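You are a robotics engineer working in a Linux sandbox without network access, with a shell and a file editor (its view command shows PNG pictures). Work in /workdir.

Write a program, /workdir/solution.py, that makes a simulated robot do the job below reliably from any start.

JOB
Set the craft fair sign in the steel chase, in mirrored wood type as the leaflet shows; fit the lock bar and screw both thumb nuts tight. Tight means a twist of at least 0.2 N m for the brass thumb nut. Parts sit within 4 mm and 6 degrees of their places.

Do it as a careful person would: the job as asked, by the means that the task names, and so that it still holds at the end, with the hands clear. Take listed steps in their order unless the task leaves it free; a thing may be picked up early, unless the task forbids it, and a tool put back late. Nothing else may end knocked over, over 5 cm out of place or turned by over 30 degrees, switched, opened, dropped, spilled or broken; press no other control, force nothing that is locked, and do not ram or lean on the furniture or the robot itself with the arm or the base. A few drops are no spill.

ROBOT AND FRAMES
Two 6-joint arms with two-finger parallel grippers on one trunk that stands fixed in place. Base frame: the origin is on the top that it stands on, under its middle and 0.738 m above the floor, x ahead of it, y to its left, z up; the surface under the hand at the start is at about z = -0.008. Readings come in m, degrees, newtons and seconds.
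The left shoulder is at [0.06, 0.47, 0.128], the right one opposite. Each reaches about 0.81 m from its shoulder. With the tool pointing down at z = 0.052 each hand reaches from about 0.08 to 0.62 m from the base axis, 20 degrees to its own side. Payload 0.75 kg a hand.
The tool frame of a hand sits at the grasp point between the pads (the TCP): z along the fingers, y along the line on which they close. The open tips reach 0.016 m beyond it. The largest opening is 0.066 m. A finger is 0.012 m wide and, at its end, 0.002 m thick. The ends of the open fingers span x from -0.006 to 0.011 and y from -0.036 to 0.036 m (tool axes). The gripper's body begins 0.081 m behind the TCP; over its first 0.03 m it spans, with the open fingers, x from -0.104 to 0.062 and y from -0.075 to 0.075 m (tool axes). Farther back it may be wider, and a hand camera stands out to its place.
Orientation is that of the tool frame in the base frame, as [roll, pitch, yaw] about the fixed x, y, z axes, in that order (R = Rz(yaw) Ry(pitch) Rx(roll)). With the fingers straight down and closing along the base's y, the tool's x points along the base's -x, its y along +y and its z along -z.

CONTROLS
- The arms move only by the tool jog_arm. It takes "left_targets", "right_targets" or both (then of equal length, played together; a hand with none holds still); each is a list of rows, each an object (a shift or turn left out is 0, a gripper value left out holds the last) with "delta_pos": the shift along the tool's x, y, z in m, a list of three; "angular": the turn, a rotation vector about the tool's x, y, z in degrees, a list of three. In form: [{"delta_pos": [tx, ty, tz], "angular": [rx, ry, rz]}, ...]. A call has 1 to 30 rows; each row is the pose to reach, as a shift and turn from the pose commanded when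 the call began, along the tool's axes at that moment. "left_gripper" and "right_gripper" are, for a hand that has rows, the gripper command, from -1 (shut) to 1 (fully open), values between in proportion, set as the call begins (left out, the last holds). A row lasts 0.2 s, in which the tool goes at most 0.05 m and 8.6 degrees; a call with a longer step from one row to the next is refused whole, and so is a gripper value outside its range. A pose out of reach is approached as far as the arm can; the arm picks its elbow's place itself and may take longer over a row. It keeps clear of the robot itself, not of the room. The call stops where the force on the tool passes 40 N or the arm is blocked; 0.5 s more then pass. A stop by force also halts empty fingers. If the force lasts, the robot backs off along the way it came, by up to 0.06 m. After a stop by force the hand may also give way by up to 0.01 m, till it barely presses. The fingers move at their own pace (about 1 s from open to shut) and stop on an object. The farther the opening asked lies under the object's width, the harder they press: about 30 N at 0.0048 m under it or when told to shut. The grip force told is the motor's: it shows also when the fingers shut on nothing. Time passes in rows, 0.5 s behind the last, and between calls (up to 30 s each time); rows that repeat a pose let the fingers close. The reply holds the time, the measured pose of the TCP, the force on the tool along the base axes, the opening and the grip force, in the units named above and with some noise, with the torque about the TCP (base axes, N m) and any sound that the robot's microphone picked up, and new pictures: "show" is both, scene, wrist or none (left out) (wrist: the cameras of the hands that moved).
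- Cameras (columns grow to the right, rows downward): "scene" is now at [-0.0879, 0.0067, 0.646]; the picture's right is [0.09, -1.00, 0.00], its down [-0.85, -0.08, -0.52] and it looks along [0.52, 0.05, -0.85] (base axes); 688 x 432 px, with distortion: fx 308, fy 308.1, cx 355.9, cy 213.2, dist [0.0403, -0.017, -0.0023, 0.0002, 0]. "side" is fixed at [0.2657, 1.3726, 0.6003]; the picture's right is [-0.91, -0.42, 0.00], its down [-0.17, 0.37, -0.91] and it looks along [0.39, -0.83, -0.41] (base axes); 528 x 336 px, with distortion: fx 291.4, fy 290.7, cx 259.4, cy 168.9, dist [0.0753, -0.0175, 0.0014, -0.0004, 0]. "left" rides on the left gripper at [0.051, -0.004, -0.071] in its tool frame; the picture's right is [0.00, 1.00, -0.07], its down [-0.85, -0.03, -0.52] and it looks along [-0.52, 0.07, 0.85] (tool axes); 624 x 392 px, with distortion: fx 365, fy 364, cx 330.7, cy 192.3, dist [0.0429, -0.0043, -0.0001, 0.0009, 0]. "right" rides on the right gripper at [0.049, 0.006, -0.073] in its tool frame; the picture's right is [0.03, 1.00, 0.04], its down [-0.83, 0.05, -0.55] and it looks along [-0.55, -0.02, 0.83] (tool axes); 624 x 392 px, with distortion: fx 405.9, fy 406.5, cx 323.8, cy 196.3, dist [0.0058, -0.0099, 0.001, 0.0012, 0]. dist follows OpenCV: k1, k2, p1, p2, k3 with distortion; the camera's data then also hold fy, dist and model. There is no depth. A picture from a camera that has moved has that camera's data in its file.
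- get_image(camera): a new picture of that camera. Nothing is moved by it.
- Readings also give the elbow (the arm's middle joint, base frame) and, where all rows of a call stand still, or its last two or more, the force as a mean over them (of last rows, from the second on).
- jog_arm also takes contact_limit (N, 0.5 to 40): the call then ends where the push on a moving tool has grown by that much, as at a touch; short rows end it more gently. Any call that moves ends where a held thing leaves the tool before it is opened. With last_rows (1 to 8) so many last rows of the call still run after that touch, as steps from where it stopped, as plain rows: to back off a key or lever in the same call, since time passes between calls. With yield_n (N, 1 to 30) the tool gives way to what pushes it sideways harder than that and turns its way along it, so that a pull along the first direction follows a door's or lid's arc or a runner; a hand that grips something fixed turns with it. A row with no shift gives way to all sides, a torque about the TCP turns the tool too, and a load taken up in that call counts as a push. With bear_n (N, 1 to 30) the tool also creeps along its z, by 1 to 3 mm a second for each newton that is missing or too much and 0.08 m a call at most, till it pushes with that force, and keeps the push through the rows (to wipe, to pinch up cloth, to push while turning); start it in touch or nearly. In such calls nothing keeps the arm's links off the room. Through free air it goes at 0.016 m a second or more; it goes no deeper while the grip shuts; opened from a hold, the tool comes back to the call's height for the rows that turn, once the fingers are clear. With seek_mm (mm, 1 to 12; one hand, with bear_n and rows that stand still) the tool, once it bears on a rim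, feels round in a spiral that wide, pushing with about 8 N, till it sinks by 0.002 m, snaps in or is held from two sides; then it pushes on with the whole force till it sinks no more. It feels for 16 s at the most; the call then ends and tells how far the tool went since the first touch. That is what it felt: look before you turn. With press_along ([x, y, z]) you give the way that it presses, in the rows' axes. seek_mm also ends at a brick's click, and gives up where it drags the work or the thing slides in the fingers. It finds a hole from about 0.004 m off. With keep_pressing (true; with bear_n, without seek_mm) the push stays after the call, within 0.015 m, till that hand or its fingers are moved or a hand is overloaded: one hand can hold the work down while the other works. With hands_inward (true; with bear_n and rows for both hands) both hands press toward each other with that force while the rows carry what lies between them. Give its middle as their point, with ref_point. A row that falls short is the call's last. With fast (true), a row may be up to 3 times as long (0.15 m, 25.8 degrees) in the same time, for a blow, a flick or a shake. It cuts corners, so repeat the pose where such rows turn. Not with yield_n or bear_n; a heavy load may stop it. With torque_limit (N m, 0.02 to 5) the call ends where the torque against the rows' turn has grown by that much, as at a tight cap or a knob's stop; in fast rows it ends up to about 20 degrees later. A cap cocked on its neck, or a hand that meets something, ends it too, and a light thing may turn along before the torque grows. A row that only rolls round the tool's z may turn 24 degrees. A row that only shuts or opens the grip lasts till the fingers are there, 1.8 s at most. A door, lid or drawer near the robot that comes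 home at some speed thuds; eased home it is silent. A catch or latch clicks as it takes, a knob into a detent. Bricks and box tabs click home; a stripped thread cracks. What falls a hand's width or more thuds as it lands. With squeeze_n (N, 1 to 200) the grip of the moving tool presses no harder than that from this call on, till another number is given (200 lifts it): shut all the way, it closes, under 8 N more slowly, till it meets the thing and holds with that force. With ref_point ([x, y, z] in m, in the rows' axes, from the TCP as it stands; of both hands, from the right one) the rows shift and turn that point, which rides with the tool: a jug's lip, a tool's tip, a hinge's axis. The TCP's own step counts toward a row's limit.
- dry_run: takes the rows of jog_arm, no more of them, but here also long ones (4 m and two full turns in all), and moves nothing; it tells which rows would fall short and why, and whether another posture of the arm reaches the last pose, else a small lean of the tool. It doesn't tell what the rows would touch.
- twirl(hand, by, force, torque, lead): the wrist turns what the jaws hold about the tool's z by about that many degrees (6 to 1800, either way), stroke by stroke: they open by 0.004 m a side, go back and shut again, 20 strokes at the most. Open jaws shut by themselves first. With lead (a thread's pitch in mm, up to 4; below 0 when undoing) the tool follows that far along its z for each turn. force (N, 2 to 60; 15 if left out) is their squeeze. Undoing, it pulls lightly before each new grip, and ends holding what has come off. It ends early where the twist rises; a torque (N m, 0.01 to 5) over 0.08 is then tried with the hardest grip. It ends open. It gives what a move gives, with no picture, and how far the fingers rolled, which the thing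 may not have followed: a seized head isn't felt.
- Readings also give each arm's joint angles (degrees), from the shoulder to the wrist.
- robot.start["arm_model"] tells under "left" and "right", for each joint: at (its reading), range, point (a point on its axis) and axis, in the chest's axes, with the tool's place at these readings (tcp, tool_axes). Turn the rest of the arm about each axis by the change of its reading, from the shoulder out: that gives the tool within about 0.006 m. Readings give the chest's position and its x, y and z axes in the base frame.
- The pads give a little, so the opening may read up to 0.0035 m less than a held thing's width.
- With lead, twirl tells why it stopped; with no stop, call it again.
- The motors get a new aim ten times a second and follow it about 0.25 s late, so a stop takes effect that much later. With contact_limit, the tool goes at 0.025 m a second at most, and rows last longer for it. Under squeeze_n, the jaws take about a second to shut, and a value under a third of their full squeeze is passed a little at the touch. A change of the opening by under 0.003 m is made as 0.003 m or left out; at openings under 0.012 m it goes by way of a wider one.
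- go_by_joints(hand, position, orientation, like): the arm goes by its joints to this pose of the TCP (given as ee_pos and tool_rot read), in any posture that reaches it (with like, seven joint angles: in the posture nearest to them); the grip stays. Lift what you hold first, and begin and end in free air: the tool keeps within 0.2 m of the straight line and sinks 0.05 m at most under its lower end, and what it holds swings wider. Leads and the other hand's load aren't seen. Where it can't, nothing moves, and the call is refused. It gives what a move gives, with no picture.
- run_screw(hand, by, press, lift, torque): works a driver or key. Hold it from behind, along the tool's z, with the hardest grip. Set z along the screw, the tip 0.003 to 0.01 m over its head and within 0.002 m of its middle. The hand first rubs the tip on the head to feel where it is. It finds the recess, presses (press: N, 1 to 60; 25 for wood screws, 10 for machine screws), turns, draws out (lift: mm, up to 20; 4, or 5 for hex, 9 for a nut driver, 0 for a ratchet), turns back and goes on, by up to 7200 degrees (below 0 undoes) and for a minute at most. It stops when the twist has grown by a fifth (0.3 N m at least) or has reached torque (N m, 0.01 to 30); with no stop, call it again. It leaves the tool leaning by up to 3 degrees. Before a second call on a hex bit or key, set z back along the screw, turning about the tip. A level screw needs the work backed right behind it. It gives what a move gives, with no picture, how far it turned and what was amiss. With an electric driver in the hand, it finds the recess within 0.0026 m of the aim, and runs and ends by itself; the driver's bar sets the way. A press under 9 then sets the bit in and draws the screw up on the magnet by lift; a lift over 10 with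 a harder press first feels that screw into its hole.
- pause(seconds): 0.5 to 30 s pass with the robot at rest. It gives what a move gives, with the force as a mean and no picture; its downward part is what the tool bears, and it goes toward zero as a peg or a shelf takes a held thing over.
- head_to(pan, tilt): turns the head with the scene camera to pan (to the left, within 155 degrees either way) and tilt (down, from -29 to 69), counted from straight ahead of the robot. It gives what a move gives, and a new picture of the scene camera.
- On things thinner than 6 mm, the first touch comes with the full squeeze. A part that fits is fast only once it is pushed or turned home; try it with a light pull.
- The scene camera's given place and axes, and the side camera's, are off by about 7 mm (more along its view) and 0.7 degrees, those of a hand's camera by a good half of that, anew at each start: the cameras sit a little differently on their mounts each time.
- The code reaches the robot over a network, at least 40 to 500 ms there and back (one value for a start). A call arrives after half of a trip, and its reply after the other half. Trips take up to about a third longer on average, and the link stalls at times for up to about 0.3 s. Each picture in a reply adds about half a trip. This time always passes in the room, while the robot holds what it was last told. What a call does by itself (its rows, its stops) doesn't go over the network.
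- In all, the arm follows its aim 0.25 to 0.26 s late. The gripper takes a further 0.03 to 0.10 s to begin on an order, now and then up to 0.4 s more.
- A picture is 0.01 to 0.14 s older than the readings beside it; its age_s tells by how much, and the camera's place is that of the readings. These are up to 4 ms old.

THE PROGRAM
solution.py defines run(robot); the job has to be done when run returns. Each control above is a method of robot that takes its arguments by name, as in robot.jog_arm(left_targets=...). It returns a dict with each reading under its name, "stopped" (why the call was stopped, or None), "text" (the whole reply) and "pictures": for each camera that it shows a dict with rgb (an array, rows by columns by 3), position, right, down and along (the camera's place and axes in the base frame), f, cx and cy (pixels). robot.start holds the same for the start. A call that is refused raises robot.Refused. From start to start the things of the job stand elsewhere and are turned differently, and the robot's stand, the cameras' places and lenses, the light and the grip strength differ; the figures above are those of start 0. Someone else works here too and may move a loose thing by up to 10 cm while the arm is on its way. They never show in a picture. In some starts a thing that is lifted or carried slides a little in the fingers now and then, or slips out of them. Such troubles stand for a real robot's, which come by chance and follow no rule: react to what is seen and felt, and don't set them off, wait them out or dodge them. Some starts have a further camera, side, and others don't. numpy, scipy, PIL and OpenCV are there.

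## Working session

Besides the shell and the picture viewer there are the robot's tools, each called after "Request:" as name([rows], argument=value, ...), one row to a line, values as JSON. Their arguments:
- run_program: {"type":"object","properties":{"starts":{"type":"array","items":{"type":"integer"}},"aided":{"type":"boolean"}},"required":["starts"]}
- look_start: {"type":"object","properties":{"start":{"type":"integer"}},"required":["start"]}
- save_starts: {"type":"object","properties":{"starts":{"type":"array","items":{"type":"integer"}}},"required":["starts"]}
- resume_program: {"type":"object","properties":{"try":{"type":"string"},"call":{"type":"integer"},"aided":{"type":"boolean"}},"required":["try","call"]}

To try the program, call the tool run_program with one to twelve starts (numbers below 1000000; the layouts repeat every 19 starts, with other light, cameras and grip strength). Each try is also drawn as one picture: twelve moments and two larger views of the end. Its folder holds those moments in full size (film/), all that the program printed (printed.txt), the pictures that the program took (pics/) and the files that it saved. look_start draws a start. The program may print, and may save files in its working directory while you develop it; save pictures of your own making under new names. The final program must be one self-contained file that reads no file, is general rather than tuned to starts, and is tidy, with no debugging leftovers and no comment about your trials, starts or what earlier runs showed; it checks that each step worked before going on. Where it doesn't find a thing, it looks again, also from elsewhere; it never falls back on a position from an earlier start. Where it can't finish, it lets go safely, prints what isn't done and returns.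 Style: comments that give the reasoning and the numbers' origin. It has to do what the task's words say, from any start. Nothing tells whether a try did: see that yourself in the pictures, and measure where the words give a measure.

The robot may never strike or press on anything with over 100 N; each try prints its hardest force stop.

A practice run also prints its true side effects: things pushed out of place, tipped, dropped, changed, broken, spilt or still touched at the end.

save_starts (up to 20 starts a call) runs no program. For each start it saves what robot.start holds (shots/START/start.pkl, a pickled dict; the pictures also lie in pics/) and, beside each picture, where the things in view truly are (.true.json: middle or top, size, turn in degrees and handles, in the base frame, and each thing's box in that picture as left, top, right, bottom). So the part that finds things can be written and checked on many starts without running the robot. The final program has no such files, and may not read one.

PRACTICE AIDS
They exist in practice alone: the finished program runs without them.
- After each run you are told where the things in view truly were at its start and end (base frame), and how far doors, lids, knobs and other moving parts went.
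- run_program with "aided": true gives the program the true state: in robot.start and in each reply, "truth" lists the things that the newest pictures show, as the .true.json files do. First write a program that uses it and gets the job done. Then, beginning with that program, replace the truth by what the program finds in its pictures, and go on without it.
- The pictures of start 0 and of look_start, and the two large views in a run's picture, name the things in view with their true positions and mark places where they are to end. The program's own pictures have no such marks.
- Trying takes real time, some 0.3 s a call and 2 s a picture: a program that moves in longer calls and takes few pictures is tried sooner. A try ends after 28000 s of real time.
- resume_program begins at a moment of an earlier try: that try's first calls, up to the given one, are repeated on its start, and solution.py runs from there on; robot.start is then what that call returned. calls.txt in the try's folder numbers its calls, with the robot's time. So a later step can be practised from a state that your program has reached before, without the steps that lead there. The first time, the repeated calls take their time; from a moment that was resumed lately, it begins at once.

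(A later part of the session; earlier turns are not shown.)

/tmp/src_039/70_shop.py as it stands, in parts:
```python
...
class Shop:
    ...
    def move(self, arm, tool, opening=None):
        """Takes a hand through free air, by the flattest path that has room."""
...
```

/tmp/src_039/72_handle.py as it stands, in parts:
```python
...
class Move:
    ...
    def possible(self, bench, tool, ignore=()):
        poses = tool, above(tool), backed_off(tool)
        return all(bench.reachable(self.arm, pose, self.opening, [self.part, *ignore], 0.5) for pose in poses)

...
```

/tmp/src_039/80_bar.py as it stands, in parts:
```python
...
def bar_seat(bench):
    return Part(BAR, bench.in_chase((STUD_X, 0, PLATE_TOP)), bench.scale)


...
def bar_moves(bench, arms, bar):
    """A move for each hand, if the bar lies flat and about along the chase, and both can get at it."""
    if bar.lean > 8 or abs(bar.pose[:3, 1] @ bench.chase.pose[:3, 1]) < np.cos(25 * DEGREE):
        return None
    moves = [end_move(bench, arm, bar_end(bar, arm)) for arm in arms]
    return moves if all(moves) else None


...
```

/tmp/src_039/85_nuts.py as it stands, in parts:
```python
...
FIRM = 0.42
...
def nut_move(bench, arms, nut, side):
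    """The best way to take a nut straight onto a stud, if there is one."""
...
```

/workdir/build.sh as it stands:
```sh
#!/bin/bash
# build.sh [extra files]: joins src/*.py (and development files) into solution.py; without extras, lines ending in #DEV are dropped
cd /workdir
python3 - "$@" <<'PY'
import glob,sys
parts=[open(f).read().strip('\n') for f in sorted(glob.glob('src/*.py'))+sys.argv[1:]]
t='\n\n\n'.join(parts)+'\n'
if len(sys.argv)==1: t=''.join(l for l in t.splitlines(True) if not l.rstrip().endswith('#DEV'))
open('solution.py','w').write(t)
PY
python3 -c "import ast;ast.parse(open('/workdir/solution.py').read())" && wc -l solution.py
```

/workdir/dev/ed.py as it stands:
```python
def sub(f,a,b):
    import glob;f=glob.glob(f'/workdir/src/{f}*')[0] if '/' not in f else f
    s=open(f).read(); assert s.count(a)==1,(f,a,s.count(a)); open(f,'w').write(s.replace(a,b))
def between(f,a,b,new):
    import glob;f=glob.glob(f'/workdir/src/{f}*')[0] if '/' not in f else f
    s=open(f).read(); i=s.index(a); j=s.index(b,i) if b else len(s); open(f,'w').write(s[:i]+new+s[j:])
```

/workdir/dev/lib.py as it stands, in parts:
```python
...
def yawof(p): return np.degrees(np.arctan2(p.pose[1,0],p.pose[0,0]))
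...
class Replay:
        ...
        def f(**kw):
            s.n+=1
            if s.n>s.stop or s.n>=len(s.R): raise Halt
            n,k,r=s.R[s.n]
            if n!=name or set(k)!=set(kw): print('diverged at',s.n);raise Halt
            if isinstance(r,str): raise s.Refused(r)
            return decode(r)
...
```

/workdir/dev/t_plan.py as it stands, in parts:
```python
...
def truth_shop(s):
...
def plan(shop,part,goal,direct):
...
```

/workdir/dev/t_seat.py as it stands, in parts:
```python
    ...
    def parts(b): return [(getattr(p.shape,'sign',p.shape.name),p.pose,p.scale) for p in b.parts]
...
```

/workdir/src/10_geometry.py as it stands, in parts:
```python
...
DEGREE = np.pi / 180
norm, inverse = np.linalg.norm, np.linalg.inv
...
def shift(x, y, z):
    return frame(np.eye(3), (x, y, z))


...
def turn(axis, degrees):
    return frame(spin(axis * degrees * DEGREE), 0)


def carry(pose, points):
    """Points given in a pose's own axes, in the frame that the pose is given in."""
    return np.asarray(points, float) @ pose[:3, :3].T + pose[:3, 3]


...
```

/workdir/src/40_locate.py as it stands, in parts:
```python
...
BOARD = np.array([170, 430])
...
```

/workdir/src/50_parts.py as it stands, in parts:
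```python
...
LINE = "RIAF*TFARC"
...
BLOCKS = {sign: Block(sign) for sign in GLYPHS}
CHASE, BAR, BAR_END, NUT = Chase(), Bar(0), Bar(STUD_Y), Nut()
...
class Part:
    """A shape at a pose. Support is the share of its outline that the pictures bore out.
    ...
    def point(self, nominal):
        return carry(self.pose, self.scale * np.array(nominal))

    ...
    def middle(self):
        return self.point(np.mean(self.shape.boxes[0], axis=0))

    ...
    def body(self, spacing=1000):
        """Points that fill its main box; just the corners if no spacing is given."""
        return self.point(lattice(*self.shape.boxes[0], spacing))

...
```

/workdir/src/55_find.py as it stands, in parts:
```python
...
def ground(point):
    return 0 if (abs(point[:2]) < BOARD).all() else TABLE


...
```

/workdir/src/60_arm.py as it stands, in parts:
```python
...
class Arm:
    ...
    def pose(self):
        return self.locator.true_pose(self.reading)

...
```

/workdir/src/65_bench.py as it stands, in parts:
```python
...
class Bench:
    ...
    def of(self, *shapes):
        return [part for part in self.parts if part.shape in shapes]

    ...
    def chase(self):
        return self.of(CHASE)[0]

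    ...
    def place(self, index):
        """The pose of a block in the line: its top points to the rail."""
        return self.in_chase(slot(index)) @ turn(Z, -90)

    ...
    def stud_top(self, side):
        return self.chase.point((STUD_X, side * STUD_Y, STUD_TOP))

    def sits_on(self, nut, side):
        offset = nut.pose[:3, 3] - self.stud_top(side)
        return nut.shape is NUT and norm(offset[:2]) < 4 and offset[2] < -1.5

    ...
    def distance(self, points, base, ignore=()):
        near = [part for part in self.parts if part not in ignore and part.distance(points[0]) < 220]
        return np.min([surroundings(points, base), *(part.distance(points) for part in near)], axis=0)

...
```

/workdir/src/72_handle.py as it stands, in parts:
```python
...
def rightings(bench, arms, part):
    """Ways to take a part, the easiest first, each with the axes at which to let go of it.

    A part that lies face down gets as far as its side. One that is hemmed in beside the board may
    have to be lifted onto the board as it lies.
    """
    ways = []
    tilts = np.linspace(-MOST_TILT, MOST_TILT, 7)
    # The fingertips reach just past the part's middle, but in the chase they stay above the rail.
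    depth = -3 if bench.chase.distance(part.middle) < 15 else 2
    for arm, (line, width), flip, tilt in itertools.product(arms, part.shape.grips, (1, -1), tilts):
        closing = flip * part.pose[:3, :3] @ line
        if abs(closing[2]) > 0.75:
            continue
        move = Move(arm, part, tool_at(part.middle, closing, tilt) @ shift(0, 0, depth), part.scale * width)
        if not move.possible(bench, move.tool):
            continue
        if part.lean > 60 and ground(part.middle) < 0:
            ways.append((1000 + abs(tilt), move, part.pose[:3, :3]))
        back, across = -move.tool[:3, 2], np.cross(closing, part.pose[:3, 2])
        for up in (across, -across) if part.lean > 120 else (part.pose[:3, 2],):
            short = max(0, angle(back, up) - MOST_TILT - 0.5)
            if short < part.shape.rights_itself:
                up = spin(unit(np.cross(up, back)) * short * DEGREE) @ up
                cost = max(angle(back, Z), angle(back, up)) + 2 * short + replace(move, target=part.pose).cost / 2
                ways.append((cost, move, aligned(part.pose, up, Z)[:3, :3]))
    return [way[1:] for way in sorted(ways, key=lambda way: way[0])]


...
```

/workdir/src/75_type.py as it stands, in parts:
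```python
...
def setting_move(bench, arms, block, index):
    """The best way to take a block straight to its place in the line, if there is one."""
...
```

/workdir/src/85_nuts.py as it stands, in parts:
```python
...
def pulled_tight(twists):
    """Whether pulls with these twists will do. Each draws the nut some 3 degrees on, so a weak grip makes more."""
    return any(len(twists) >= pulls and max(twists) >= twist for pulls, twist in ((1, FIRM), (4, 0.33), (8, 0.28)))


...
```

```bash
cd /workdir; grep -l "nut \[.*\[[-0-9]" runs/*/notes.txt | tr '\n' ' '
```

```text
runs/012_start4/notes.txt runs/019_start4/notes.txt runs/020_start0/notes.txt runs/020_start4/notes.txt runs/021_start2/notes.txt runs/021_start4/notes.txt runs/021_start5/notes.txt runs/021_start6/notes.txt runs/022_start12/notes.txt runs/022_start14/notes.txt runs/022_start16/notes.txt runs/022_start7/notes.txt runs/023_start10/notes.txt runs/023_start11/notes.txt runs/023_start15/notes.txt runs/023_start5/notes.txt runs/023_start8/notes.txt runs/023_start9/notes.txt runs/026_start0/notes.txt runs/026_start1/notes.txt runs/026_start13/notes.txt runs/026_start17/notes.txt runs/026_start18/notes.txt runs/026_start3/notes.txt runs/026_start4/notes.txt runs/027_start19/notes.txt runs/027_start20/notes.txt runs/027_start21/notes.txt runs/027_start22/notes.txt runs/027_start23/notes.txt runs/027_start24/notes.txt runs/027_start25/notes.txt runs/027_start26/notes.txt runs/027_start27/notes.txt runs/027_start28/notes.txt runs/027_start29/notes.txt runs/027_start30/notes.txt runs/028_start101/notes.txt runs/028_start102/notes.txt runs/028_start105/notes.txt runs/028_start107/notes.txt runs/028_start108/notes.txt runs/028_start109/notes.txt runs/028_start110/notes.txt runs/028_start111/notes.txt runs/028_start112/notes.txt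 runs/028_start113/notes.txt runs/028_start97/notes.txt runs/032_start103/notes.txt runs/032_start110/notes.txt runs/032_start111/notes.txt runs/032_start120/notes.txt runs/032_start121/notes.txt runs/032_start124/notes.txt runs/036_start1001/notes.txt runs/036_start1007/notes.txt runs/036_start1012/notes.txt runs/036_start1017/notes.txt runs/038_start1013/notes.txt runs/038_start1014/notes.txt runs/038_start1015/notes.txt runs/038_start1016/notes.txt runs/038_start1018/notes.txt runs/038_start1019/notes.txt runs/038_start1020/notes.txt runs/038_start1021/notes.txt runs/038_start1022/notes.txt runs/038_start1023/notes.txt runs/038_start1024/notes.txt runs/038_start1025/notes.txt runs/039_start38001/notes.txt runs/039_start38002/notes.txt runs/039_start38003/notes.txt runs/039_start38004/notes.txt runs/039_start38005/notes.txt runs/039_start38006/notes.txt runs/039_start38007/notes.txt runs/039_start38010/notes.txt runs/039_start38012/notes.txt runs/039_start38015/notes.txt runs/039_start38016/notes.txt runs/040_start38000/notes.txt runs/040_start47001/notes.txt runs/040_start47003/notes.txt runs/040_start47005/notes.txt runs/040_start47008/notes.txt runs/040_start47009/notes.txt runs/040_start47011/notes.txt runs/040_start47013/notes.txt runs/040_start47014/notes.txt runs/040_start47016/notes.txt runs/040_start47017/notes.txt runs/040_start47018/notes.txt runs/041_start211001/notes.txt runs/041_start211002/notes.txt runs/041_start211003/notes.txt runs/041_start211004/notes.txt runs/041_start211005/notes.txt runs/041_start211006/notes.txt runs/041_start211007/notes.txt runs/041_start211008/notes.txt runs/041_start211009/notes.txt runs/041_start211010/notes.txt runs/041_start211011/notes.txt runs/041_start211012/notes.txt runs/042_start211001/notes.txt runs/043_start211001/notes.txt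 runs/044_start57001/notes.txt runs/044_start57002/notes.txt runs/044_start57003/notes.txt runs/044_start57004/notes.txt runs/044_start57005/notes.txt runs/044_start57006/notes.txt runs/044_start57007/notes.txt runs/044_start57008/notes.txt runs/044_start57009/notes.txt runs/044_start57010/notes.txt runs/044_start57011/notes.txt runs/044_start57012/notes.txt runs/045_start57013/notes.txt runs/045_start57014/notes.txt runs/045_start57015/notes.txt runs/045_start57016/notes.txt runs/045_start57017/notes.txt runs/045_start57018/notes.txt runs/045_start57019/notes.txt runs/045_start640211/notes.txt runs/045_start640777/notes.txt runs/045_start641303/notes.txt runs/045_start641950/notes.txt runs/045_start642424/notes.txt 
```

```bash
cd /workdir && python3 - <<'E'
exec(open('dev/ed.py').read())
sub('85','''    return any(len(twists) >= pulls and max(twists) >= twist for pulls, twist in ((1, FIRM), (4, 0.33), (8, 0.28)))
''','''    enough = (1, FIRM), (4, 0.38), (6, 0.33), (8, 0.28)
    return any(len(twists) >= pulls and max(twists) >= twist for pulls, twist in enough)
''')
E
ls dev; cat lay.py; sed -n '/^class Locator/,/def calibrate/p' src/40_locate.py; grep -n "^BOARD\|^TABLE\|^BLUE" src/*
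```

```text
cmdlog.py
ed.py
jlog.py
lib.py
mkstate.py
ov.py
ov2.py
ov3.py
peaks.py
pulls.py
rec.py
show.py
state.py
sum.sh
t.py
t_bar.py
t_ch.py
t_cover.py
t_dry.py
t_f.py
t_find.py
t_flip.py
t_glyph.py
t_h.py
t_hard.py
t_heldnut.py
t_lead.py
t_line.py
t_loc.py
t_n2.py
t_n3.py
t_n4.py
t_nut.py
t_nuts.py
t_nutzoom.py
t_onstud.py
t_plan.py
t_pull.py
t_recall.py
t_rim.py
t_seat.py
t_seat2.py
t_seat3.py
t_seat4.py
t_seat5.py
t_survey.py
t_tmp.py
t_why.py
t_why2.py
t_why3.py
t_why4.py
tr.py
x.py
import json, glob, numpy as np, cv2
def things(s):
    out=[]
    for f in glob.glob(f'shots/{s}/pics/*.true.json'):
        for t in json.load(open(f))['things']:
            if not any(t['name']==o['name'] and t.get('centre')==o.get('centre') for o in out): out.append(t)
    return out
if __name__=='__main__':
    ims=[]
    for s in range(20):
        T=things(s)
        im=np.full((330,600,3),255,np.uint8)
        def P(x,y): return (int(300-y*450),int(325-x*450+10))
        line=f'{s} n={len(T)} '
        for t in T:
            if 'size' not in t: print(t); continue
            c=t['centre'];a=np.radians(t.get('yaw',0));sx,sy=t['size'][:2]
            pts=[P(c[0]+np.cos(a)*i*sx/2-np.sin(a)*j*sy/2,c[1]+np.sin(a)*i*sx/2+np.cos(a)*j*sy/2) for i,j in((1,1),(1,-1),(-1,-1),(-1,1))]
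            cv2.polylines(im,[np.array(pts)],True,(0,0,255) if t.get('tilt',0)>2 else (0,0,0),1)
            if 'block' in t['name']: cv2.putText(im,t['name'].split()[1][0].upper() if 'letter' in t['name'] else '*',(P(*c[:2])[0]-4,P(*c[:2])[1]+4),0,.35,(255,0,0))
            if t['name'] in('steel type chase','lock bar') : line+=f"{t['name'][:4]} {c} {t['size']} {t['yaw']} {t['foot_top_z']}| "
            if t['name']=='flower block': line+=f"fl {t['size']} "
            if t.get('tilt',0)>0: line+=f"\n     TILT {t['name']} {t['tilt']} {c} {t['size']} {t['foot_top_z']} "
        for y in(.47,-.47): cv2.circle(im,P(.06,y),int(.06*450),(0,150,0))
        cv2.putText(im,str(s),(10,30),0,1,(255,0,0),2)
        print(line)
        ims.append(im)
    cv2.imwrite('v/lay.png',np.vstack([np.hstack(ims[i:i+3]) for i in range(0,18,3)]+[np.hstack(ims[18:20]+[ims[0]*0])]))
    print(set(t['name'] for s in range(20) for t in things(s)))
class Locator:
    """Turns an arm's readings into true poses: a Kalman filter that each picture corrects.

    Its state is the board's place (x, y, z, turn), each joint's offset, each joint's give under
    load, a fixed step in the tool frame, and a local step for what these leave over, which fades
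    as the hand moves on.
    """

    PLACE, OFFSETS, GIVE, FIXED, LOCAL = slice(0, 4), slice(4, 10), slice(10, 16), slice(16, 22), slice(22, 28)
    SPREAD = np.r_[60, 60, 8, 5 * DEGREE, [2.2] * 6, 0.01, 0.12, 0.25, 0.6, 0.6, 0.01,
                   np.repeat([1, 0.3 * DEGREE, 0.9, 0.25 * DEGREE], 3)]

    def __init__(self, linkage):
        self.linkage = linkage
        self.state = np.zeros(len(self.SPREAD))
        # Till it has been seen, the board is taken to lie in the middle of what the arms reach.
        self.state[:2] = 370, 100
        self.covariance = None
        self.mount, self.balance, self.calibrated = None, 1, False
        self.last_reading = np.eye(4)

    @property
    def base(self):
        """The pose of the robot's base frame."""
        return self._base(self.state)

    def _base(self, state):
        return inverse(frame(spin(Z * state[self.PLACE][3]), state[self.PLACE][:3]))

    def _kept(self, reading):
        distance, degrees = apart(self.last_reading, reading)
        return 0.98 * np.exp(-distance / 200 - degrees / 90)

    def true_pose(self, reading, state=None):
        state = self.state if state is None else state
        joints = self.linkage.joints(reading)
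        actual = joints + state[self.OFFSETS] + state[self.GIVE] * self.linkage.loads(joints)
        # Out of reach the ideal arm falls short of the reading; that remainder is kept.
        remainder = inverse(self.linkage.tool(joints)) @ reading
        tool = self._base(state) @ self.linkage.tool(actual) @ nudge(remainder, state[self.FIXED])
        return nudge(tool, self._kept(reading) * state[self.LOCAL])

    def reading_for(self, pose):
        reading = inverse(self.base) @ pose
        for _ in range(3):
            reading = reading @ inverse(self.true_pose(reading)) @ pose
        return reading

    def _slopes(self, reading):
        pose = self.true_pose(reading)
        steps = [gap(pose, self.true_pose(reading, self.state + change)) for change in np.diag(self.SPREAD / 100)]
        return np.transpose(steps) * 100 / self.SPREAD

    def _forget(self, views):
        """The joints are off by degrees, but so that the fingertips are off by millimetres only."""
        slopes = np.vstack([self._slopes(view.reading)[:3] for view in views])
        slopes[:, self.PLACE] = 0
        self.covariance = np.linalg.inv(np.diag(self.SPREAD**-2.0) + slopes.T @ slopes / (7**2 * len(views)))

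    def calibrate(self, views):
src/40_locate.py:7:BOARD = np.array([170, 430])
src/40_locate.py:8:BLUE_FACE = np.array([164, 424])
src/40_locate.py:10:TABLE = -12
src/40_locate.py:12:BOARD_TINT = (0.34, 0.62)
src/40_locate.py:13:BLUE = 0.25
```

```bash
cd /workdir && cat dev/t_cover.py; echo ------; cat dev/t_plan.py | head -40; echo -----; head -30 dev/t_hard.py
```

```text
exec(open('/workdir/dev/t_plan.py').read().split("if __name__")[0])
s=int(sys.argv[1]);shop=truth_shop(s);b=shop.bench;keep=b.of(CHASE,BAR);rng=np.random.default_rng(0)
print('board',carry(inverse(shop.base),np.r_[-BOARD,0]),carry(inverse(shop.base),np.r_[BOARD,0]))
ys=eval(sys.argv[3]);print('    ',' '.join('%4d'%y for y in ys))
for x in eval(sys.argv[2]):
    row=[]
    for y in ys:
        c=carry(shop.base,np.array([x,y,0.]));c[2]=ground(c);o=''
        for yaw in (0,45,90,135):
            p=Part(BLOCKS['R'],shift(*c)@turn(Z,yaw+180*rng.integers(2)),b.scale);b.parts=keep+[p]
            body=carry(inverse(shop.base),p.body(8))
            if ((body[:,0]<172)&(abs(abs(body[:,1])-470)<106)).any() or c[2]<0 and (abs(p.body(8)[:,:2])<BOARD).all(axis=1).any() or min(k.distance(p.body(8)).min() for k in keep)<=0: o+='.';continue
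            r=plan(shop,p,b.place(0)[:3,3],lambda on,p:setting_move(on,shop.arms,p,0));o+='X' if 'STUCK' in r or 'LOOP' in r else 's' if '(' in r else 'd'
        row.append(o)
    print('%4d'%x,' '.join(row),flush=True)
------
# plans the whole job on the true layouts, without a robot
exec(open('/workdir/dev/lib.py').read())
NOTES=False
def truth_shop(s):
    class Rb: start=pickle.load(open(f'/workdir/shots/{s}/start.pkl','rb'))
    shop=Shop(Rb);B=truth_board(s)
    if B is None: B=shift(*{1:(350,83,3),5:(365,83,11)}[s])
    for a in shop.arms: a.locator.state[:4]=*B[:3,3],np.arctan2(B[1,0],B[0,0]);a.locator.mount=View(Rb.start['pictures'][a.name],a.reading,66).camera
    T=things(s);sc=[t for t in T if 'chase' in t['name']][0]['size'][0]/.3626;I=inverse(B)
    for t in T:
        n=t['name'];sh=CHASE if 'chase' in n else BAR if 'bar' in n else NUT if 'nut' in n else BLOCKS['*'] if 'flower' in n else BLOCKS[n.split()[1].upper()] if 'letter' in n else None
        if not sh: continue
        c=carry(I,np.array(t['centre'])*1000);R=(I@turn(Z,t['yaw']+90*(sh in(CHASE,BAR))))[:3,:3]
        if t['tilt']>2:
            out=np.eye(3)[(abs(c[:2])-BOARD).argmax()]*np.sign(c)
            if t['tilt']>80: R=turn(Z,np.degrees(np.arctan2(out[1],out[0]))+(0 if sh is BAR else 30))[:3,:3]
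            R=spin(np.cross(Z,out)*t['tilt']*DEGREE)@R
        p=Part(sh,frame(R,0),sc);p.pose[:3,3]=c-p.middle
        if t['tilt']<2: p.pose[2,3]=ground(c)
        shop.bench.parts.append(p)
    return shop
def lay(bench,move):
    part=move.part;part.pose=move.target
    if not move.chase:
        part.pose=toppled(part).pose
    return move.arm.name[0]+''.join(str(round(angle(t[:3,2],-Z)))+'/' for t in (move.tool,move.there())).replace('0/0/','',int(angle(move.tool[:3,2],-Z)<1))+('' if move.chase else str(tuple(int(x) for x in part.middle[:2])).replace(' ',''))
def plan(shop,part,goal,direct):
    o='';b=shop.bench
    for k in range(4):
        try: m=direct(b,part) or staging_move(shop,part,goal,direct)
        except Stuck: return o+'STUCK%s'%carry(inverse(shop.base),part.middle).round()
        if isinstance(m,list): return o+' '.join(lay(b,x) for x in m)
        o+=lay(b,m)
        if m.chase: return o
    return o+'LOOP'
if __name__=='__main__':
  for s in map(int,sys.argv[1:] or range(19)):
    shop=truth_shop(s);b=shop.bench;out=[];t0=time.time()
    for i,sign in enumerate(LINE):
        line=b.line
-----
exec(open('/workdir/dev/t_plan.py').read().split("if __name__")[0])
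def seen_shop(run,s):
    f=f'v/parts_{s}.pkl';shop=truth_shop(s);b=shop.bench
    if not os.path.exists(f):
        V,L=cached(run);V=[v for v in V if getattr(v,'ok',True)]
        ch=find_chase([v for v in V if v.tag=='survey']);b.parts=list(filter(None,[ch,find_bar([v for v in V if v.tag=='survey'],ch.scale),*find_nuts(V,ch.scale)]));b.note_small_parts(V,shop.base)
        pickle.dump([(getattr(p.shape,'sign',p.shape.name),p.pose,p.scale,p.support) for p in b.parts],open(f,'wb'))
    b.parts=[Part({'chase':CHASE,'lock bar':BAR,'thumb nut':NUT,**BLOCKS}[k],*r) for k,*r in pickle.load(open(f,'rb'))]
    return shop
if __name__=='__main__':
  for run,s in OLD[1:]:
    shop=seen_shop(run,s);b=shop.bench
    for p in list(b.parts):
        if p.lean>8:
            print(s,p.shape.name,p.middle,carry(inverse(shop.base),p.middle),'x',p.pose[:3,0],'y',p.pose[:3,1],'z',p.pose[:3,2],len(rightings(b,shop.arms,p)),end=' ')
            if p.shape is BAR: print(plan(shop,p,bar_seat(b).middle,lambda on,p:bar_moves(on,shop.arms,p)))
            else: i=LINE.rindex(p.shape.sign);print(plan(shop,p,b.place(i)[:3,3],lambda on,p:setting_move(on,shop.arms,p,i)))
```

```bash
cd /workdir && sed -i 's/a.reading,66).camera/a.reading,66,1).camera/' dev/t_plan.py && sed -n 38,60p dev/t_plan.py && cat > dev/t_monte.py <<'E'
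exec(open('/workdir/dev/t_plan.py').read().split("if __name__")[0])
S=[truth_shop(s) for s in range(19)]
def xyw(p): return np.r_[p.middle[:2],(yawof(p)+90)%180-90]
C=np.array([xyw(s.bench.chase) for s in S]);Bq=np.array([xyw(s.bench.of(BAR)[0]) for s in S if s.bench.of(BAR)[0].lean<5])
K=np.array([p.middle[:2] for s in S for p in s.bench.blocks]);N=np.array([p.middle[:2] for s in S for p in s.bench.of(NUT)])
if sys.argv[1]=='0': print('chase',C.mean(0),C.std(0),'bar',Bq.mean(0),Bq.std(0),'board',np.array([s.arms[0].locator.state[:4] for s in S]).std(0))
def layout(seed):
    rng=np.random.default_rng(seed);shop=truth_shop(seed%19);b=shop.bench;sc=rng.uniform(.96,1.055)
    st=[rng.uniform(330,390),rng.uniform(15,225),rng.uniform(2,12),rng.normal(-1,3)*DEGREE]
    for a in shop.arms: a.locator.state[:4]=st
    c=rng.normal(C.mean(0),1.2*C.std(0));b.parts=[Part(CHASE,shift(*c[:2],0)@turn(Z,c[2]+180*(rng.random()<.15)),sc)]
    def put(shape,f):
        for _ in range(500):
            x,y,w=f();p=Part(shape,shift(x,y,ground(np.array([x,y])))@turn(Z,w),sc);body=p.body(8);rb=carry(inverse(shop.base),body)
            if ((rb[:,0]<172)&(abs(abs(rb[:,1])-470)<106)).any() or p.pose[2,3]<0 and (abs(body[:,:2])<BOARD).all(axis=1).any() or min(k.distance(body).min() for k in b.parts)<=8: continue
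            b.parts.append(p);return
    put(BAR,lambda:rng.normal(Bq.mean(0),1.2*Bq.std(0)))
    for g in LINE: put(BLOCKS[g],lambda:(*rng.normal(K[rng.integers(len(K))],15),rng.uniform(0,360)))
    for g in range(2): put(NUT,lambda:(*rng.normal(N[rng.integers(len(N))],15),0))
    return shop
for seed in range(int(sys.argv[1]),int(sys.argv[2])):
    shop=layout(seed);b=shop.bench;out=[];t0=time.time()
    for i,sign in enumerate(LINE):
        line=b.line;p=min([k for k in b.of(BLOCKS[sign]) if k not in line],key=lambda k:norm(k.middle-b.place(i)[:3,3]))
        out.append(sign+':'+plan(shop,p,b.place(i)[:3,3],lambda on,p:setting_move(on,shop.arms,p,i)));p.pose=b.place(i)
    p=b.of(BAR)[0];out.append('bar:'+plan(shop,p,bar_seat(b).middle,lambda on,p:bar_moves(on,shop.arms,p)));p.pose=bar_seat(b).pose
    for side in (1,-1):
        top=b.stud_top(side);p=min([n for n in b.of(NUT) if not b.sits_on(n,-side)],key=lambda n:norm(n.middle-top)-norm(n.middle-b.stud_top(-side)))
        out.append('nut:'+plan(shop,p,top,lambda on,p:nut_move(on,shop.arms,p,side)));p.pose=shift(*top-5*Z)
    bad=[o for o in out if 'STUCK' in o or 'LOOP' in o]
    print(seed,'%.0fs'%(time.time()-t0),*([shop.arms[0].locator.state[:2].round(),'chase',carry(inverse(shop.base),b.chase.middle).round(),round(yawof(b.chase))]+bad if bad else ['ok']),flush=True)
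E
export OMP_NUM_THREADS=1 OPENBLAS_NUM_THREADS=1; (timeout 560 python3 dev/t_monte.py 0 150 > v/mc0.txt 2>&1 &) ; timeout 560 python3 dev/t_monte.py 150 300 > v/mc1.txt 2>&1; cat v/mc0.txt v/mc1.txt | grep -c ok; cat v/mc0.txt v/mc1.txt | grep -v " ok"
```

```text
    shop=truth_shop(s);b=shop.bench;out=[];t0=time.time()
    for i,sign in enumerate(LINE):
        line=b.line
        blk=min([x for x in b.of(BLOCKS[sign]) if x not in line],key=lambda x:norm(x.middle-b.place(i)[:3,3]),default=None)
        if not blk: out.append(sign+':?');continue
        out.append(sign+':'+plan(shop,blk,b.place(i)[:3,3],lambda on,p:setting_move(on,shop.arms,p,i)));blk.pose=b.place(i)
    bar=b.of(BAR)[0];out.append('bar:'+plan(shop,bar,bar_seat(b).middle,lambda on,p:bar_moves(on,shop.arms,p)));bar.pose=bar_seat(b).pose
    for side in (1,-1):
        top=b.stud_top(side);nut=min([n for n in b.of(NUT) if n is not b.nut_on(-side)],key=lambda n:norm(n.middle-top)-norm(n.middle-b.stud_top(-side)),default=None)
        if not nut: out.append('nut:?');continue
        out.append('nut:'+plan(shop,nut,top,lambda on,p:nut_move(on,shop.arms,p,side)))
        arm=min(shop.arms,key=lambda a:a.stretch(top));t=nut_tool(nut,0)@shift(0,0,7);j=arm.rough_joints(t);j[5]=0
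        out.append('%s%d/%d/%.1f'%(arm.name[0],arm.stretch(top),joint_room(j),min(b.room(arm,t@turn(Z,a),36,[nut]) for a in range(0,360,30))))
    print(s,' '.join(out),'%.0fs'%(time.time()-t0))
277
chase [-40.38   0.83  -0.16] [10.08 11.75  2.94] bar [-131.38  -10.18    1.22] [ 6.9  24.73  2.68] board [11.48 47.75  2.95  0.04]
220 1s [341. 203.] chase [301. 221.  16.] 4 I:STUCK[ 269. -287.   11.]
```

```bash
cd /workdir && pgrep -af t_monte; cat v/mc0.txt v/mc1.txt | grep -c " ok"; cat v/mc0.txt v/mc1.txt | grep -v " ok"; grep -n -A4 "^def pulled_tight" src/85_nuts.py; ./build.sh; echo "DEV/note:"; grep -n "#DEV\|[^_.a-z]note(\|truth\|pickle\|open(\|six(" solution.py; echo "long:"; awk 'length>120{print FILENAME": "FNR}' solution.py; echo "prints:"; grep -n "print(" solution.py; python3 -m pyflakes solution.py 2>&1 | head; python3 - <<'E'
import ast,re,collections
t=open('/workdir/solution.py').read();a=ast.parse(t)
names=set()
for n in ast.walk(a):
    if isinstance(n,(ast.FunctionDef,ast.ClassDef)): names.add(n.name)
    if isinstance(n,ast.Name) and isinstance(n.ctx,ast.Store): names.add(n.id)
    if isinstance(n,ast.Attribute) and isinstance(n.ctx,ast.Store): names.add(n.attr)
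used=collections.Counter([n.id for n in ast.walk(a) if isinstance(n,ast.Name) and isinstance(n.ctx,ast.Load)]+[n.attr for n in ast.walk(a) if isinstance(n,ast.Attribute) and isinstance(n.ctx,ast.Load)])
print('unused',[n for n in names if not used[n]])
for f in ast.walk(a):
    if isinstance(f,ast.FunctionDef):
        L={n.id for n in ast.walk(f) if isinstance(n,ast.Name) and isinstance(n.ctx,ast.Load)}
        S={n.id for n in ast.walk(f) if isinstance(n,ast.Name) and isinstance(n.ctx,ast.Store)}|{x.arg for x in f.args.args}
        u=[s for s in S-L if not s.startswith('_') and s!='self']
        if u: print(f.name,u)
E
grep -n -i "trial\|earlier run\|start [0-9]\|runs/\|practice" solution.py
```

```text
297
chase [-40.38   0.83  -0.16] [10.08 11.75  2.94] bar [-131.38  -10.18    1.22] [ 6.9  24.73  2.68] board [11.48 47.75  2.95  0.04]
137 0s [347. 105.] chase [294. 111.  13.] 177 bar:STUCK[233. 148.  14.]
143 1s [389. 121.] chase [347. 124.  13.] 6 *:STUCK[ 245. -358.    8.]
220 1s [341. 203.] chase [301. 221.  16.] 4 I:STUCK[ 269. -287.   11.]
86:def pulled_tight(twists):
87-    """Whether pulls with these twists will do. Each draws the nut some 3 degrees on, so a weak grip makes more."""
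88-    enough = (1, FIRM), (4, 0.38), (6, 0.33), (8, 0.28)
89-    return any(len(twists) >= pulls and max(twists) >= twist for pulls, twist in enough)
90-
2639 solution.py
DEV/note:
1570:    def note(self, part):
long:
prints:
2630:        print("The sign is set, the lock bar is on and both thumb nuts are tight.")
2634:        print(f"Not done: {trouble}. {len(LINE) - placed} of {len(LINE)} blocks are not set, "
python3.13: No module named pyflakes
unused ['__init__', '__post_init__', '_', 'run']
outline ['eye']
```

```bash
cd /workdir && sed -n '1,/^class Locator/p' src/40_locate.py | grep -v "#DEV"; sed -n '/def calibrate/,$p' src/40_locate.py | grep -v "#DEV"
```

```text
# ------------------------------------------------------------------------------------------------
# Where a hand truly is
# ------------------------------------------------------------------------------------------------

# The work board: half its size, half the size of its blue face, and the pitch of the grid, which
# has a crossing in the middle. The table lies one board's thickness lower.
BOARD = np.array([170, 430])
BLUE_FACE = np.array([164, 424])
PITCH = 50
TABLE = -12
# The board's tint (see View.tint) in the mean of many cameras. Steel has none, and BLUE parts the two.
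BOARD_TINT = (0.34, 0.62)
BLUE = 0.25


def colour_balance(views):
    """The factors for red, green and blue that undo a camera's colour cast.

    The board is the bluest thing in the views and takes up a quarter of them or more. Its own
    colour varies too, so only 0.7 of the difference is put down to the camera.
    """
    colours = np.log(np.vstack([cv2.blur(view.rgb, (5, 5))[::6, ::6].reshape(-1, 3) for view in views]) + 4)
    tints = colours[:, 1:] - colours[:, :1]
    board = tints[np.argsort(tints.sum(axis=1))[int(0.85 * len(tints)):int(0.95 * len(tints))]].mean(axis=0)
    balance = np.exp(np.r_[0, 0.7 * (BOARD_TINT - board)])
    return np.float32(balance / balance.mean())


def blue_mask(view):
    return ((view.tint[..., 1] > BLUE) & (view.tint[..., 0] > 0) & (view.rgb[..., 2] > 25)) * view.free


def grid_pixels(view):
    """Pixels in the middle of thin bright lines on blue, and the lines' directions."""
    blue = cv2.erode(blue_mask(view), disc(11)) > 0
    if not blue.any():
        return np.zeros((2, 0, 2))
    light = np.log(cv2.GaussianBlur(view.rgb @ np.float32([0.4, 0.45, 0.15]), (0, 0), 1.5) + 3)
    dx, dy = (cv2.Sobel(light, -1, *order, scale=1 / 8) for order in ((1, 0), (0, 1)))
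    dxx, dxy, dyy = (cv2.Sobel(light, -1, *order, scale=1 / 4) for order in ((2, 0), (1, 1), (0, 2)))
    across = np.arctan2(cv2.GaussianBlur(-2 * dxy, (0, 0), 1), cv2.GaussianBlur(dyy - dxx, (0, 0), 1)) / 2
    nx, ny = np.cos(across), np.sin(across)
    bend = dxx * nx * nx + 2 * dxy * nx * ny + dyy * ny * ny
    crest = -(dx * nx + dy * ny) / np.minimum(bend, -1e-9)
    ridge = blue & (bend < -3.5 * np.median(abs(bend[blue]))) & (abs(crest) < 0.6)
    _, labels, sizes, _ = cv2.connectedComponentsWithStats(ridge.astype(np.uint8))
    ridge &= (sizes[:, 2:4].max(axis=1) >= 12)[labels]
    normals = np.c_[nx[ridge], ny[ridge]]
    return np.argwhere(ridge)[:, ::-1] + crest[ridge, None] * normals, normals[:, ::-1] * (-1, 1)


class Locator:
    def calibrate(self, views):
        """Locates views taken with open fingers; True if that worked.

        The first time, the camera's mount and colour cast and the board have to be found in them.
        """
        if not self.calibrated:
            if len(views) < 3 or (mount := camera_mount(views)) is None:
                return False
            self.mount, balance = mount, colour_balance(views)
            for view in views:
                view.camera, view.rgb = mount, view.rgb * balance
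                view.mask_fingers()
            views = sorted(views, key=lambda view: -blue_mask(view).sum(dtype=int))
            self._forget(views)
            located = [view for view in views if self.locate(view)]
            if len(located) < 2:
                return False
            # So far the origin is just some crossing of the grid. The edges of the blue face tell which.
            self.state[:3] = carry(inverse(self.base), self._middle(located))
            self._forget(views)
            self.balance, self.calibrated = balance, True
        for view in 2 * views:
            self.locate(view)
        return True

    @staticmethod
    def _middle(views):
        places, votes = [], []
        for view in views:
            rows, columns = 6 * np.argwhere(view.free[::6, ::6]).T
            places.append(view.hit(np.c_[columns, rows], 0)[:, :2])
            # Parts hide some of the board, so what isn't blue counts for less.
            votes.append(np.where(blue_mask(view)[rows, columns], 1, -0.5))
        places, votes = np.vstack(places), np.concatenate(votes)
        crossings = lattice((-300, -600, 0), (300, 600, 0), PITCH)
        return max(crossings, key=lambda middle: votes[(abs(places - middle[:2]) < BLUE_FACE).all(axis=1)].sum())

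    def locate(self, view):
        """Gives the view its camera's true pose and learns from it; False if it shows no grid."""
        kept = self._kept(view.reading)
        self.last_reading = view.reading
        self.state[self.LOCAL] *= kept
        self.covariance[self.LOCAL] *= kept
        self.covariance[:, self.LOCAL] *= kept
        self.covariance[self.LOCAL, self.LOCAL] += (1 - kept**2) * np.diag(self.SPREAD[self.LOCAL] ** 2)

        view.camera = self.mount
        view.mask_fingers()
        expected, slopes = self.true_pose(view.reading), self._slopes(view.reading)
        doubt = slopes @ self.covariance @ slopes.T
        found = self._match_grid(view, expected, doubt)
        if found:
            tool, information = found
            gain = self.covariance @ slopes.T
            for _ in range(3):
                self.state += gain @ np.linalg.solve(doubt, gap(self.true_pose(view.reading), tool))
            self.covariance -= gain @ information @ np.linalg.solve(np.eye(6) + doubt @ information, gain.T)
            self.covariance = (self.covariance + self.covariance.T) / 2
        view.camera = self.true_pose(view.reading) @ self.mount
        return bool(found)

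    def _match_grid(self, view, expected, doubt):
        """The tool's pose that puts the lines in the picture on the grid, and how sure it is."""
        pixels, along = grid_pixels(view)
        if len(pixels) < 60:
            return None
        view.camera = expected @ self.mount
        across = abs(view.hit(pixels + along, 0) - view.hit(pixels, 0))[:, :2].argmin(axis=1)
        stiffness = np.linalg.inv(doubt)

        def refine(tool, hold, softnesses):
            for softness in softnesses:
                view.camera = tool @ self.mount
                points = view.hit(pixels, 0)
                points += np.eye(3)[across] * (PITCH * np.round(points / PITCH) - points)
                normals = unit(view.project(points + np.eye(3)[1 - across]) - view.project(points))[:, ::-1] * (-1, 1)
                errors, slopes = view.pulls(points, pixels, normals)
                slopes = -np.c_[slopes, np.cross(points - tool[:3, 3], slopes)]
                step, information = robust_step(errors, slopes, 1, softness, hold, gap(expected, tool))
                tool = nudge(tool, step)
            return tool, information, np.mean(abs(errors) < 1.2)

        tool = nudge(expected, self._coarse_step(view, expected, doubt, pixels, across))
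        tool = refine(tool, np.linalg.inv(4 * doubt + np.diag([900, 900, 0, 0, 0, 0])), (6, 3, 1))[0]
        cells = [moved(tool, cell) for cell in lattice((-PITCH, -PITCH, 0), (PITCH, PITCH, 0), PITCH)]

        def surprise(pose):
            return gap(expected, pose) @ stiffness @ gap(expected, pose)

        tool, information, share = refine(min(cells, key=surprise), stiffness, (0.7, 0.5))
        return (tool, information) if share > 0.6 and surprise(tool) < 100 else None

    @staticmethod
    def _coarse_step(view, expected, doubt, pixels, across):
        """Tries many tilts and heights and keeps that at which the lines repeat best at the pitch."""
        steps = np.random.default_rng(0).multivariate_normal(np.zeros(6), 1.5 * doubt, 800)
        steps[:, :2] = 0
        rotations = Rotation.from_rotvec(steps[:, 3:]).as_matrix()
        some = slice(None, None, 1 + len(pixels) // 250)
        eyes = (rotations @ (view.eye - expected[:3, 3]) + expected[:3, 3] + steps[:, :3])[..., None]
        rays = rotations @ view.rays(pixels[some]).T
        places = (eyes - rays * eyes[:, 2:] / rays[:, 2:])[:, :2]
        beats = (np.exp(2j * np.pi * places / PITCH) * np.eye(2)[across[some]].T).sum(axis=2)
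        best = abs(beats).sum(axis=1).argmax()
        return np.r_[-np.angle(beats[best]) * PITCH / (2 * np.pi), steps[best, 2:]]
```

```bash
cd /workdir && cat > dev/t_tmp.py <<'E'
import sys;sys.argv=['x','1','1']
exec(open('/workdir/dev/t_monte.py').read())
def gaps(b):
    bar=b.of(BAR)[0];return [round(b.chase.distance(bar.point((0,y,5)))-10.4) for y in (-162,0,162)]
print([gaps(s.bench) for s in S])
print('min y of blocks',np.sort(K[:,1])[:6],np.sort(K[:,1])[-4:],'x',np.sort(K[:,0])[:6])
print(gaps(layout(137).bench))
E
python3 dev/t_tmp.py
```

```text
[[44, 36, 29], [56, 48, 40], [59, 45, 31], [45, 45, 58], [80, 47, 47], [32, 26, 21], [70, 53, 36], [43, 31, 20], [21, 38, 56], [61, 41, 22], [106, 94, 83], [24, 27, 30], [59, 40, 20], [29, 23, 17], [22, 42, 63], [43, 41, 38], [41, 41, 41], [75, 69, 63], [43, 34, 25]]
min y of blocks [-454.39 -442.   -427.66 -426.   -416.1  -415.56] [409.   410.49 412.58 418.76] x [-229.33 -223.   -208.45 -204.1  -200.14 -199.71]
[11, 12, 16]
```

```bash
cd /workdir && python3 - <<'E'
exec(open('dev/ed.py').read())
sub('72','''        if not move.possible(bench, move.tool):
            continue
        if part.lean > 60 and ground(part.middle) < 0:
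            ways.append((1000 + abs(tilt), move, part.pose[:3, :3]))
''','''        # As a last resort the fingers open by just 3 mm a side, a mm more than a hand stops off its aim.
        if cramped := not move.possible(bench, move.tool):
            move.opening = move.width + 6
            if not move.possible(bench, move.tool):
                continue
        if part.lean > 60 and ground(part.middle) < 0:
            ways.append((2000 * cramped + 1000 + abs(tilt), move, part.pose[:3, :3]))
''')
sub('72','ways.append((cost, move, aligned','ways.append((2000 * cramped + cost, move, aligned')
E
export OMP_NUM_THREADS=1 OPENBLAS_NUM_THREADS=1; python3 dev/t_monte.py 125 150 | tr '\n' ';'; ./build.sh dev/rec.py
```

```text
125 1s ok;126 0s ok;127 1s ok;128 11s ok;129 1s ok;130 1s ok;131 1s ok;132 1s ok;133 1s ok;134 1s ok;135 1s ok;136 0s ok;137 0s [347. 105.] chase [294. 111.  13.] 177 bar:STUCK[233. 148.  14.];138 1s ok;139 1s ok;140 0s ok;141 0s ok;142 0s ok;143 1s [389. 121.] chase [347. 124.  13.] 6 *:STUCK[ 245. -358.    8.];144 0s ok;145 1s ok;146 1s ok;147 1s ok;148 101s ok;149 1s ok;2728 solution.py
```

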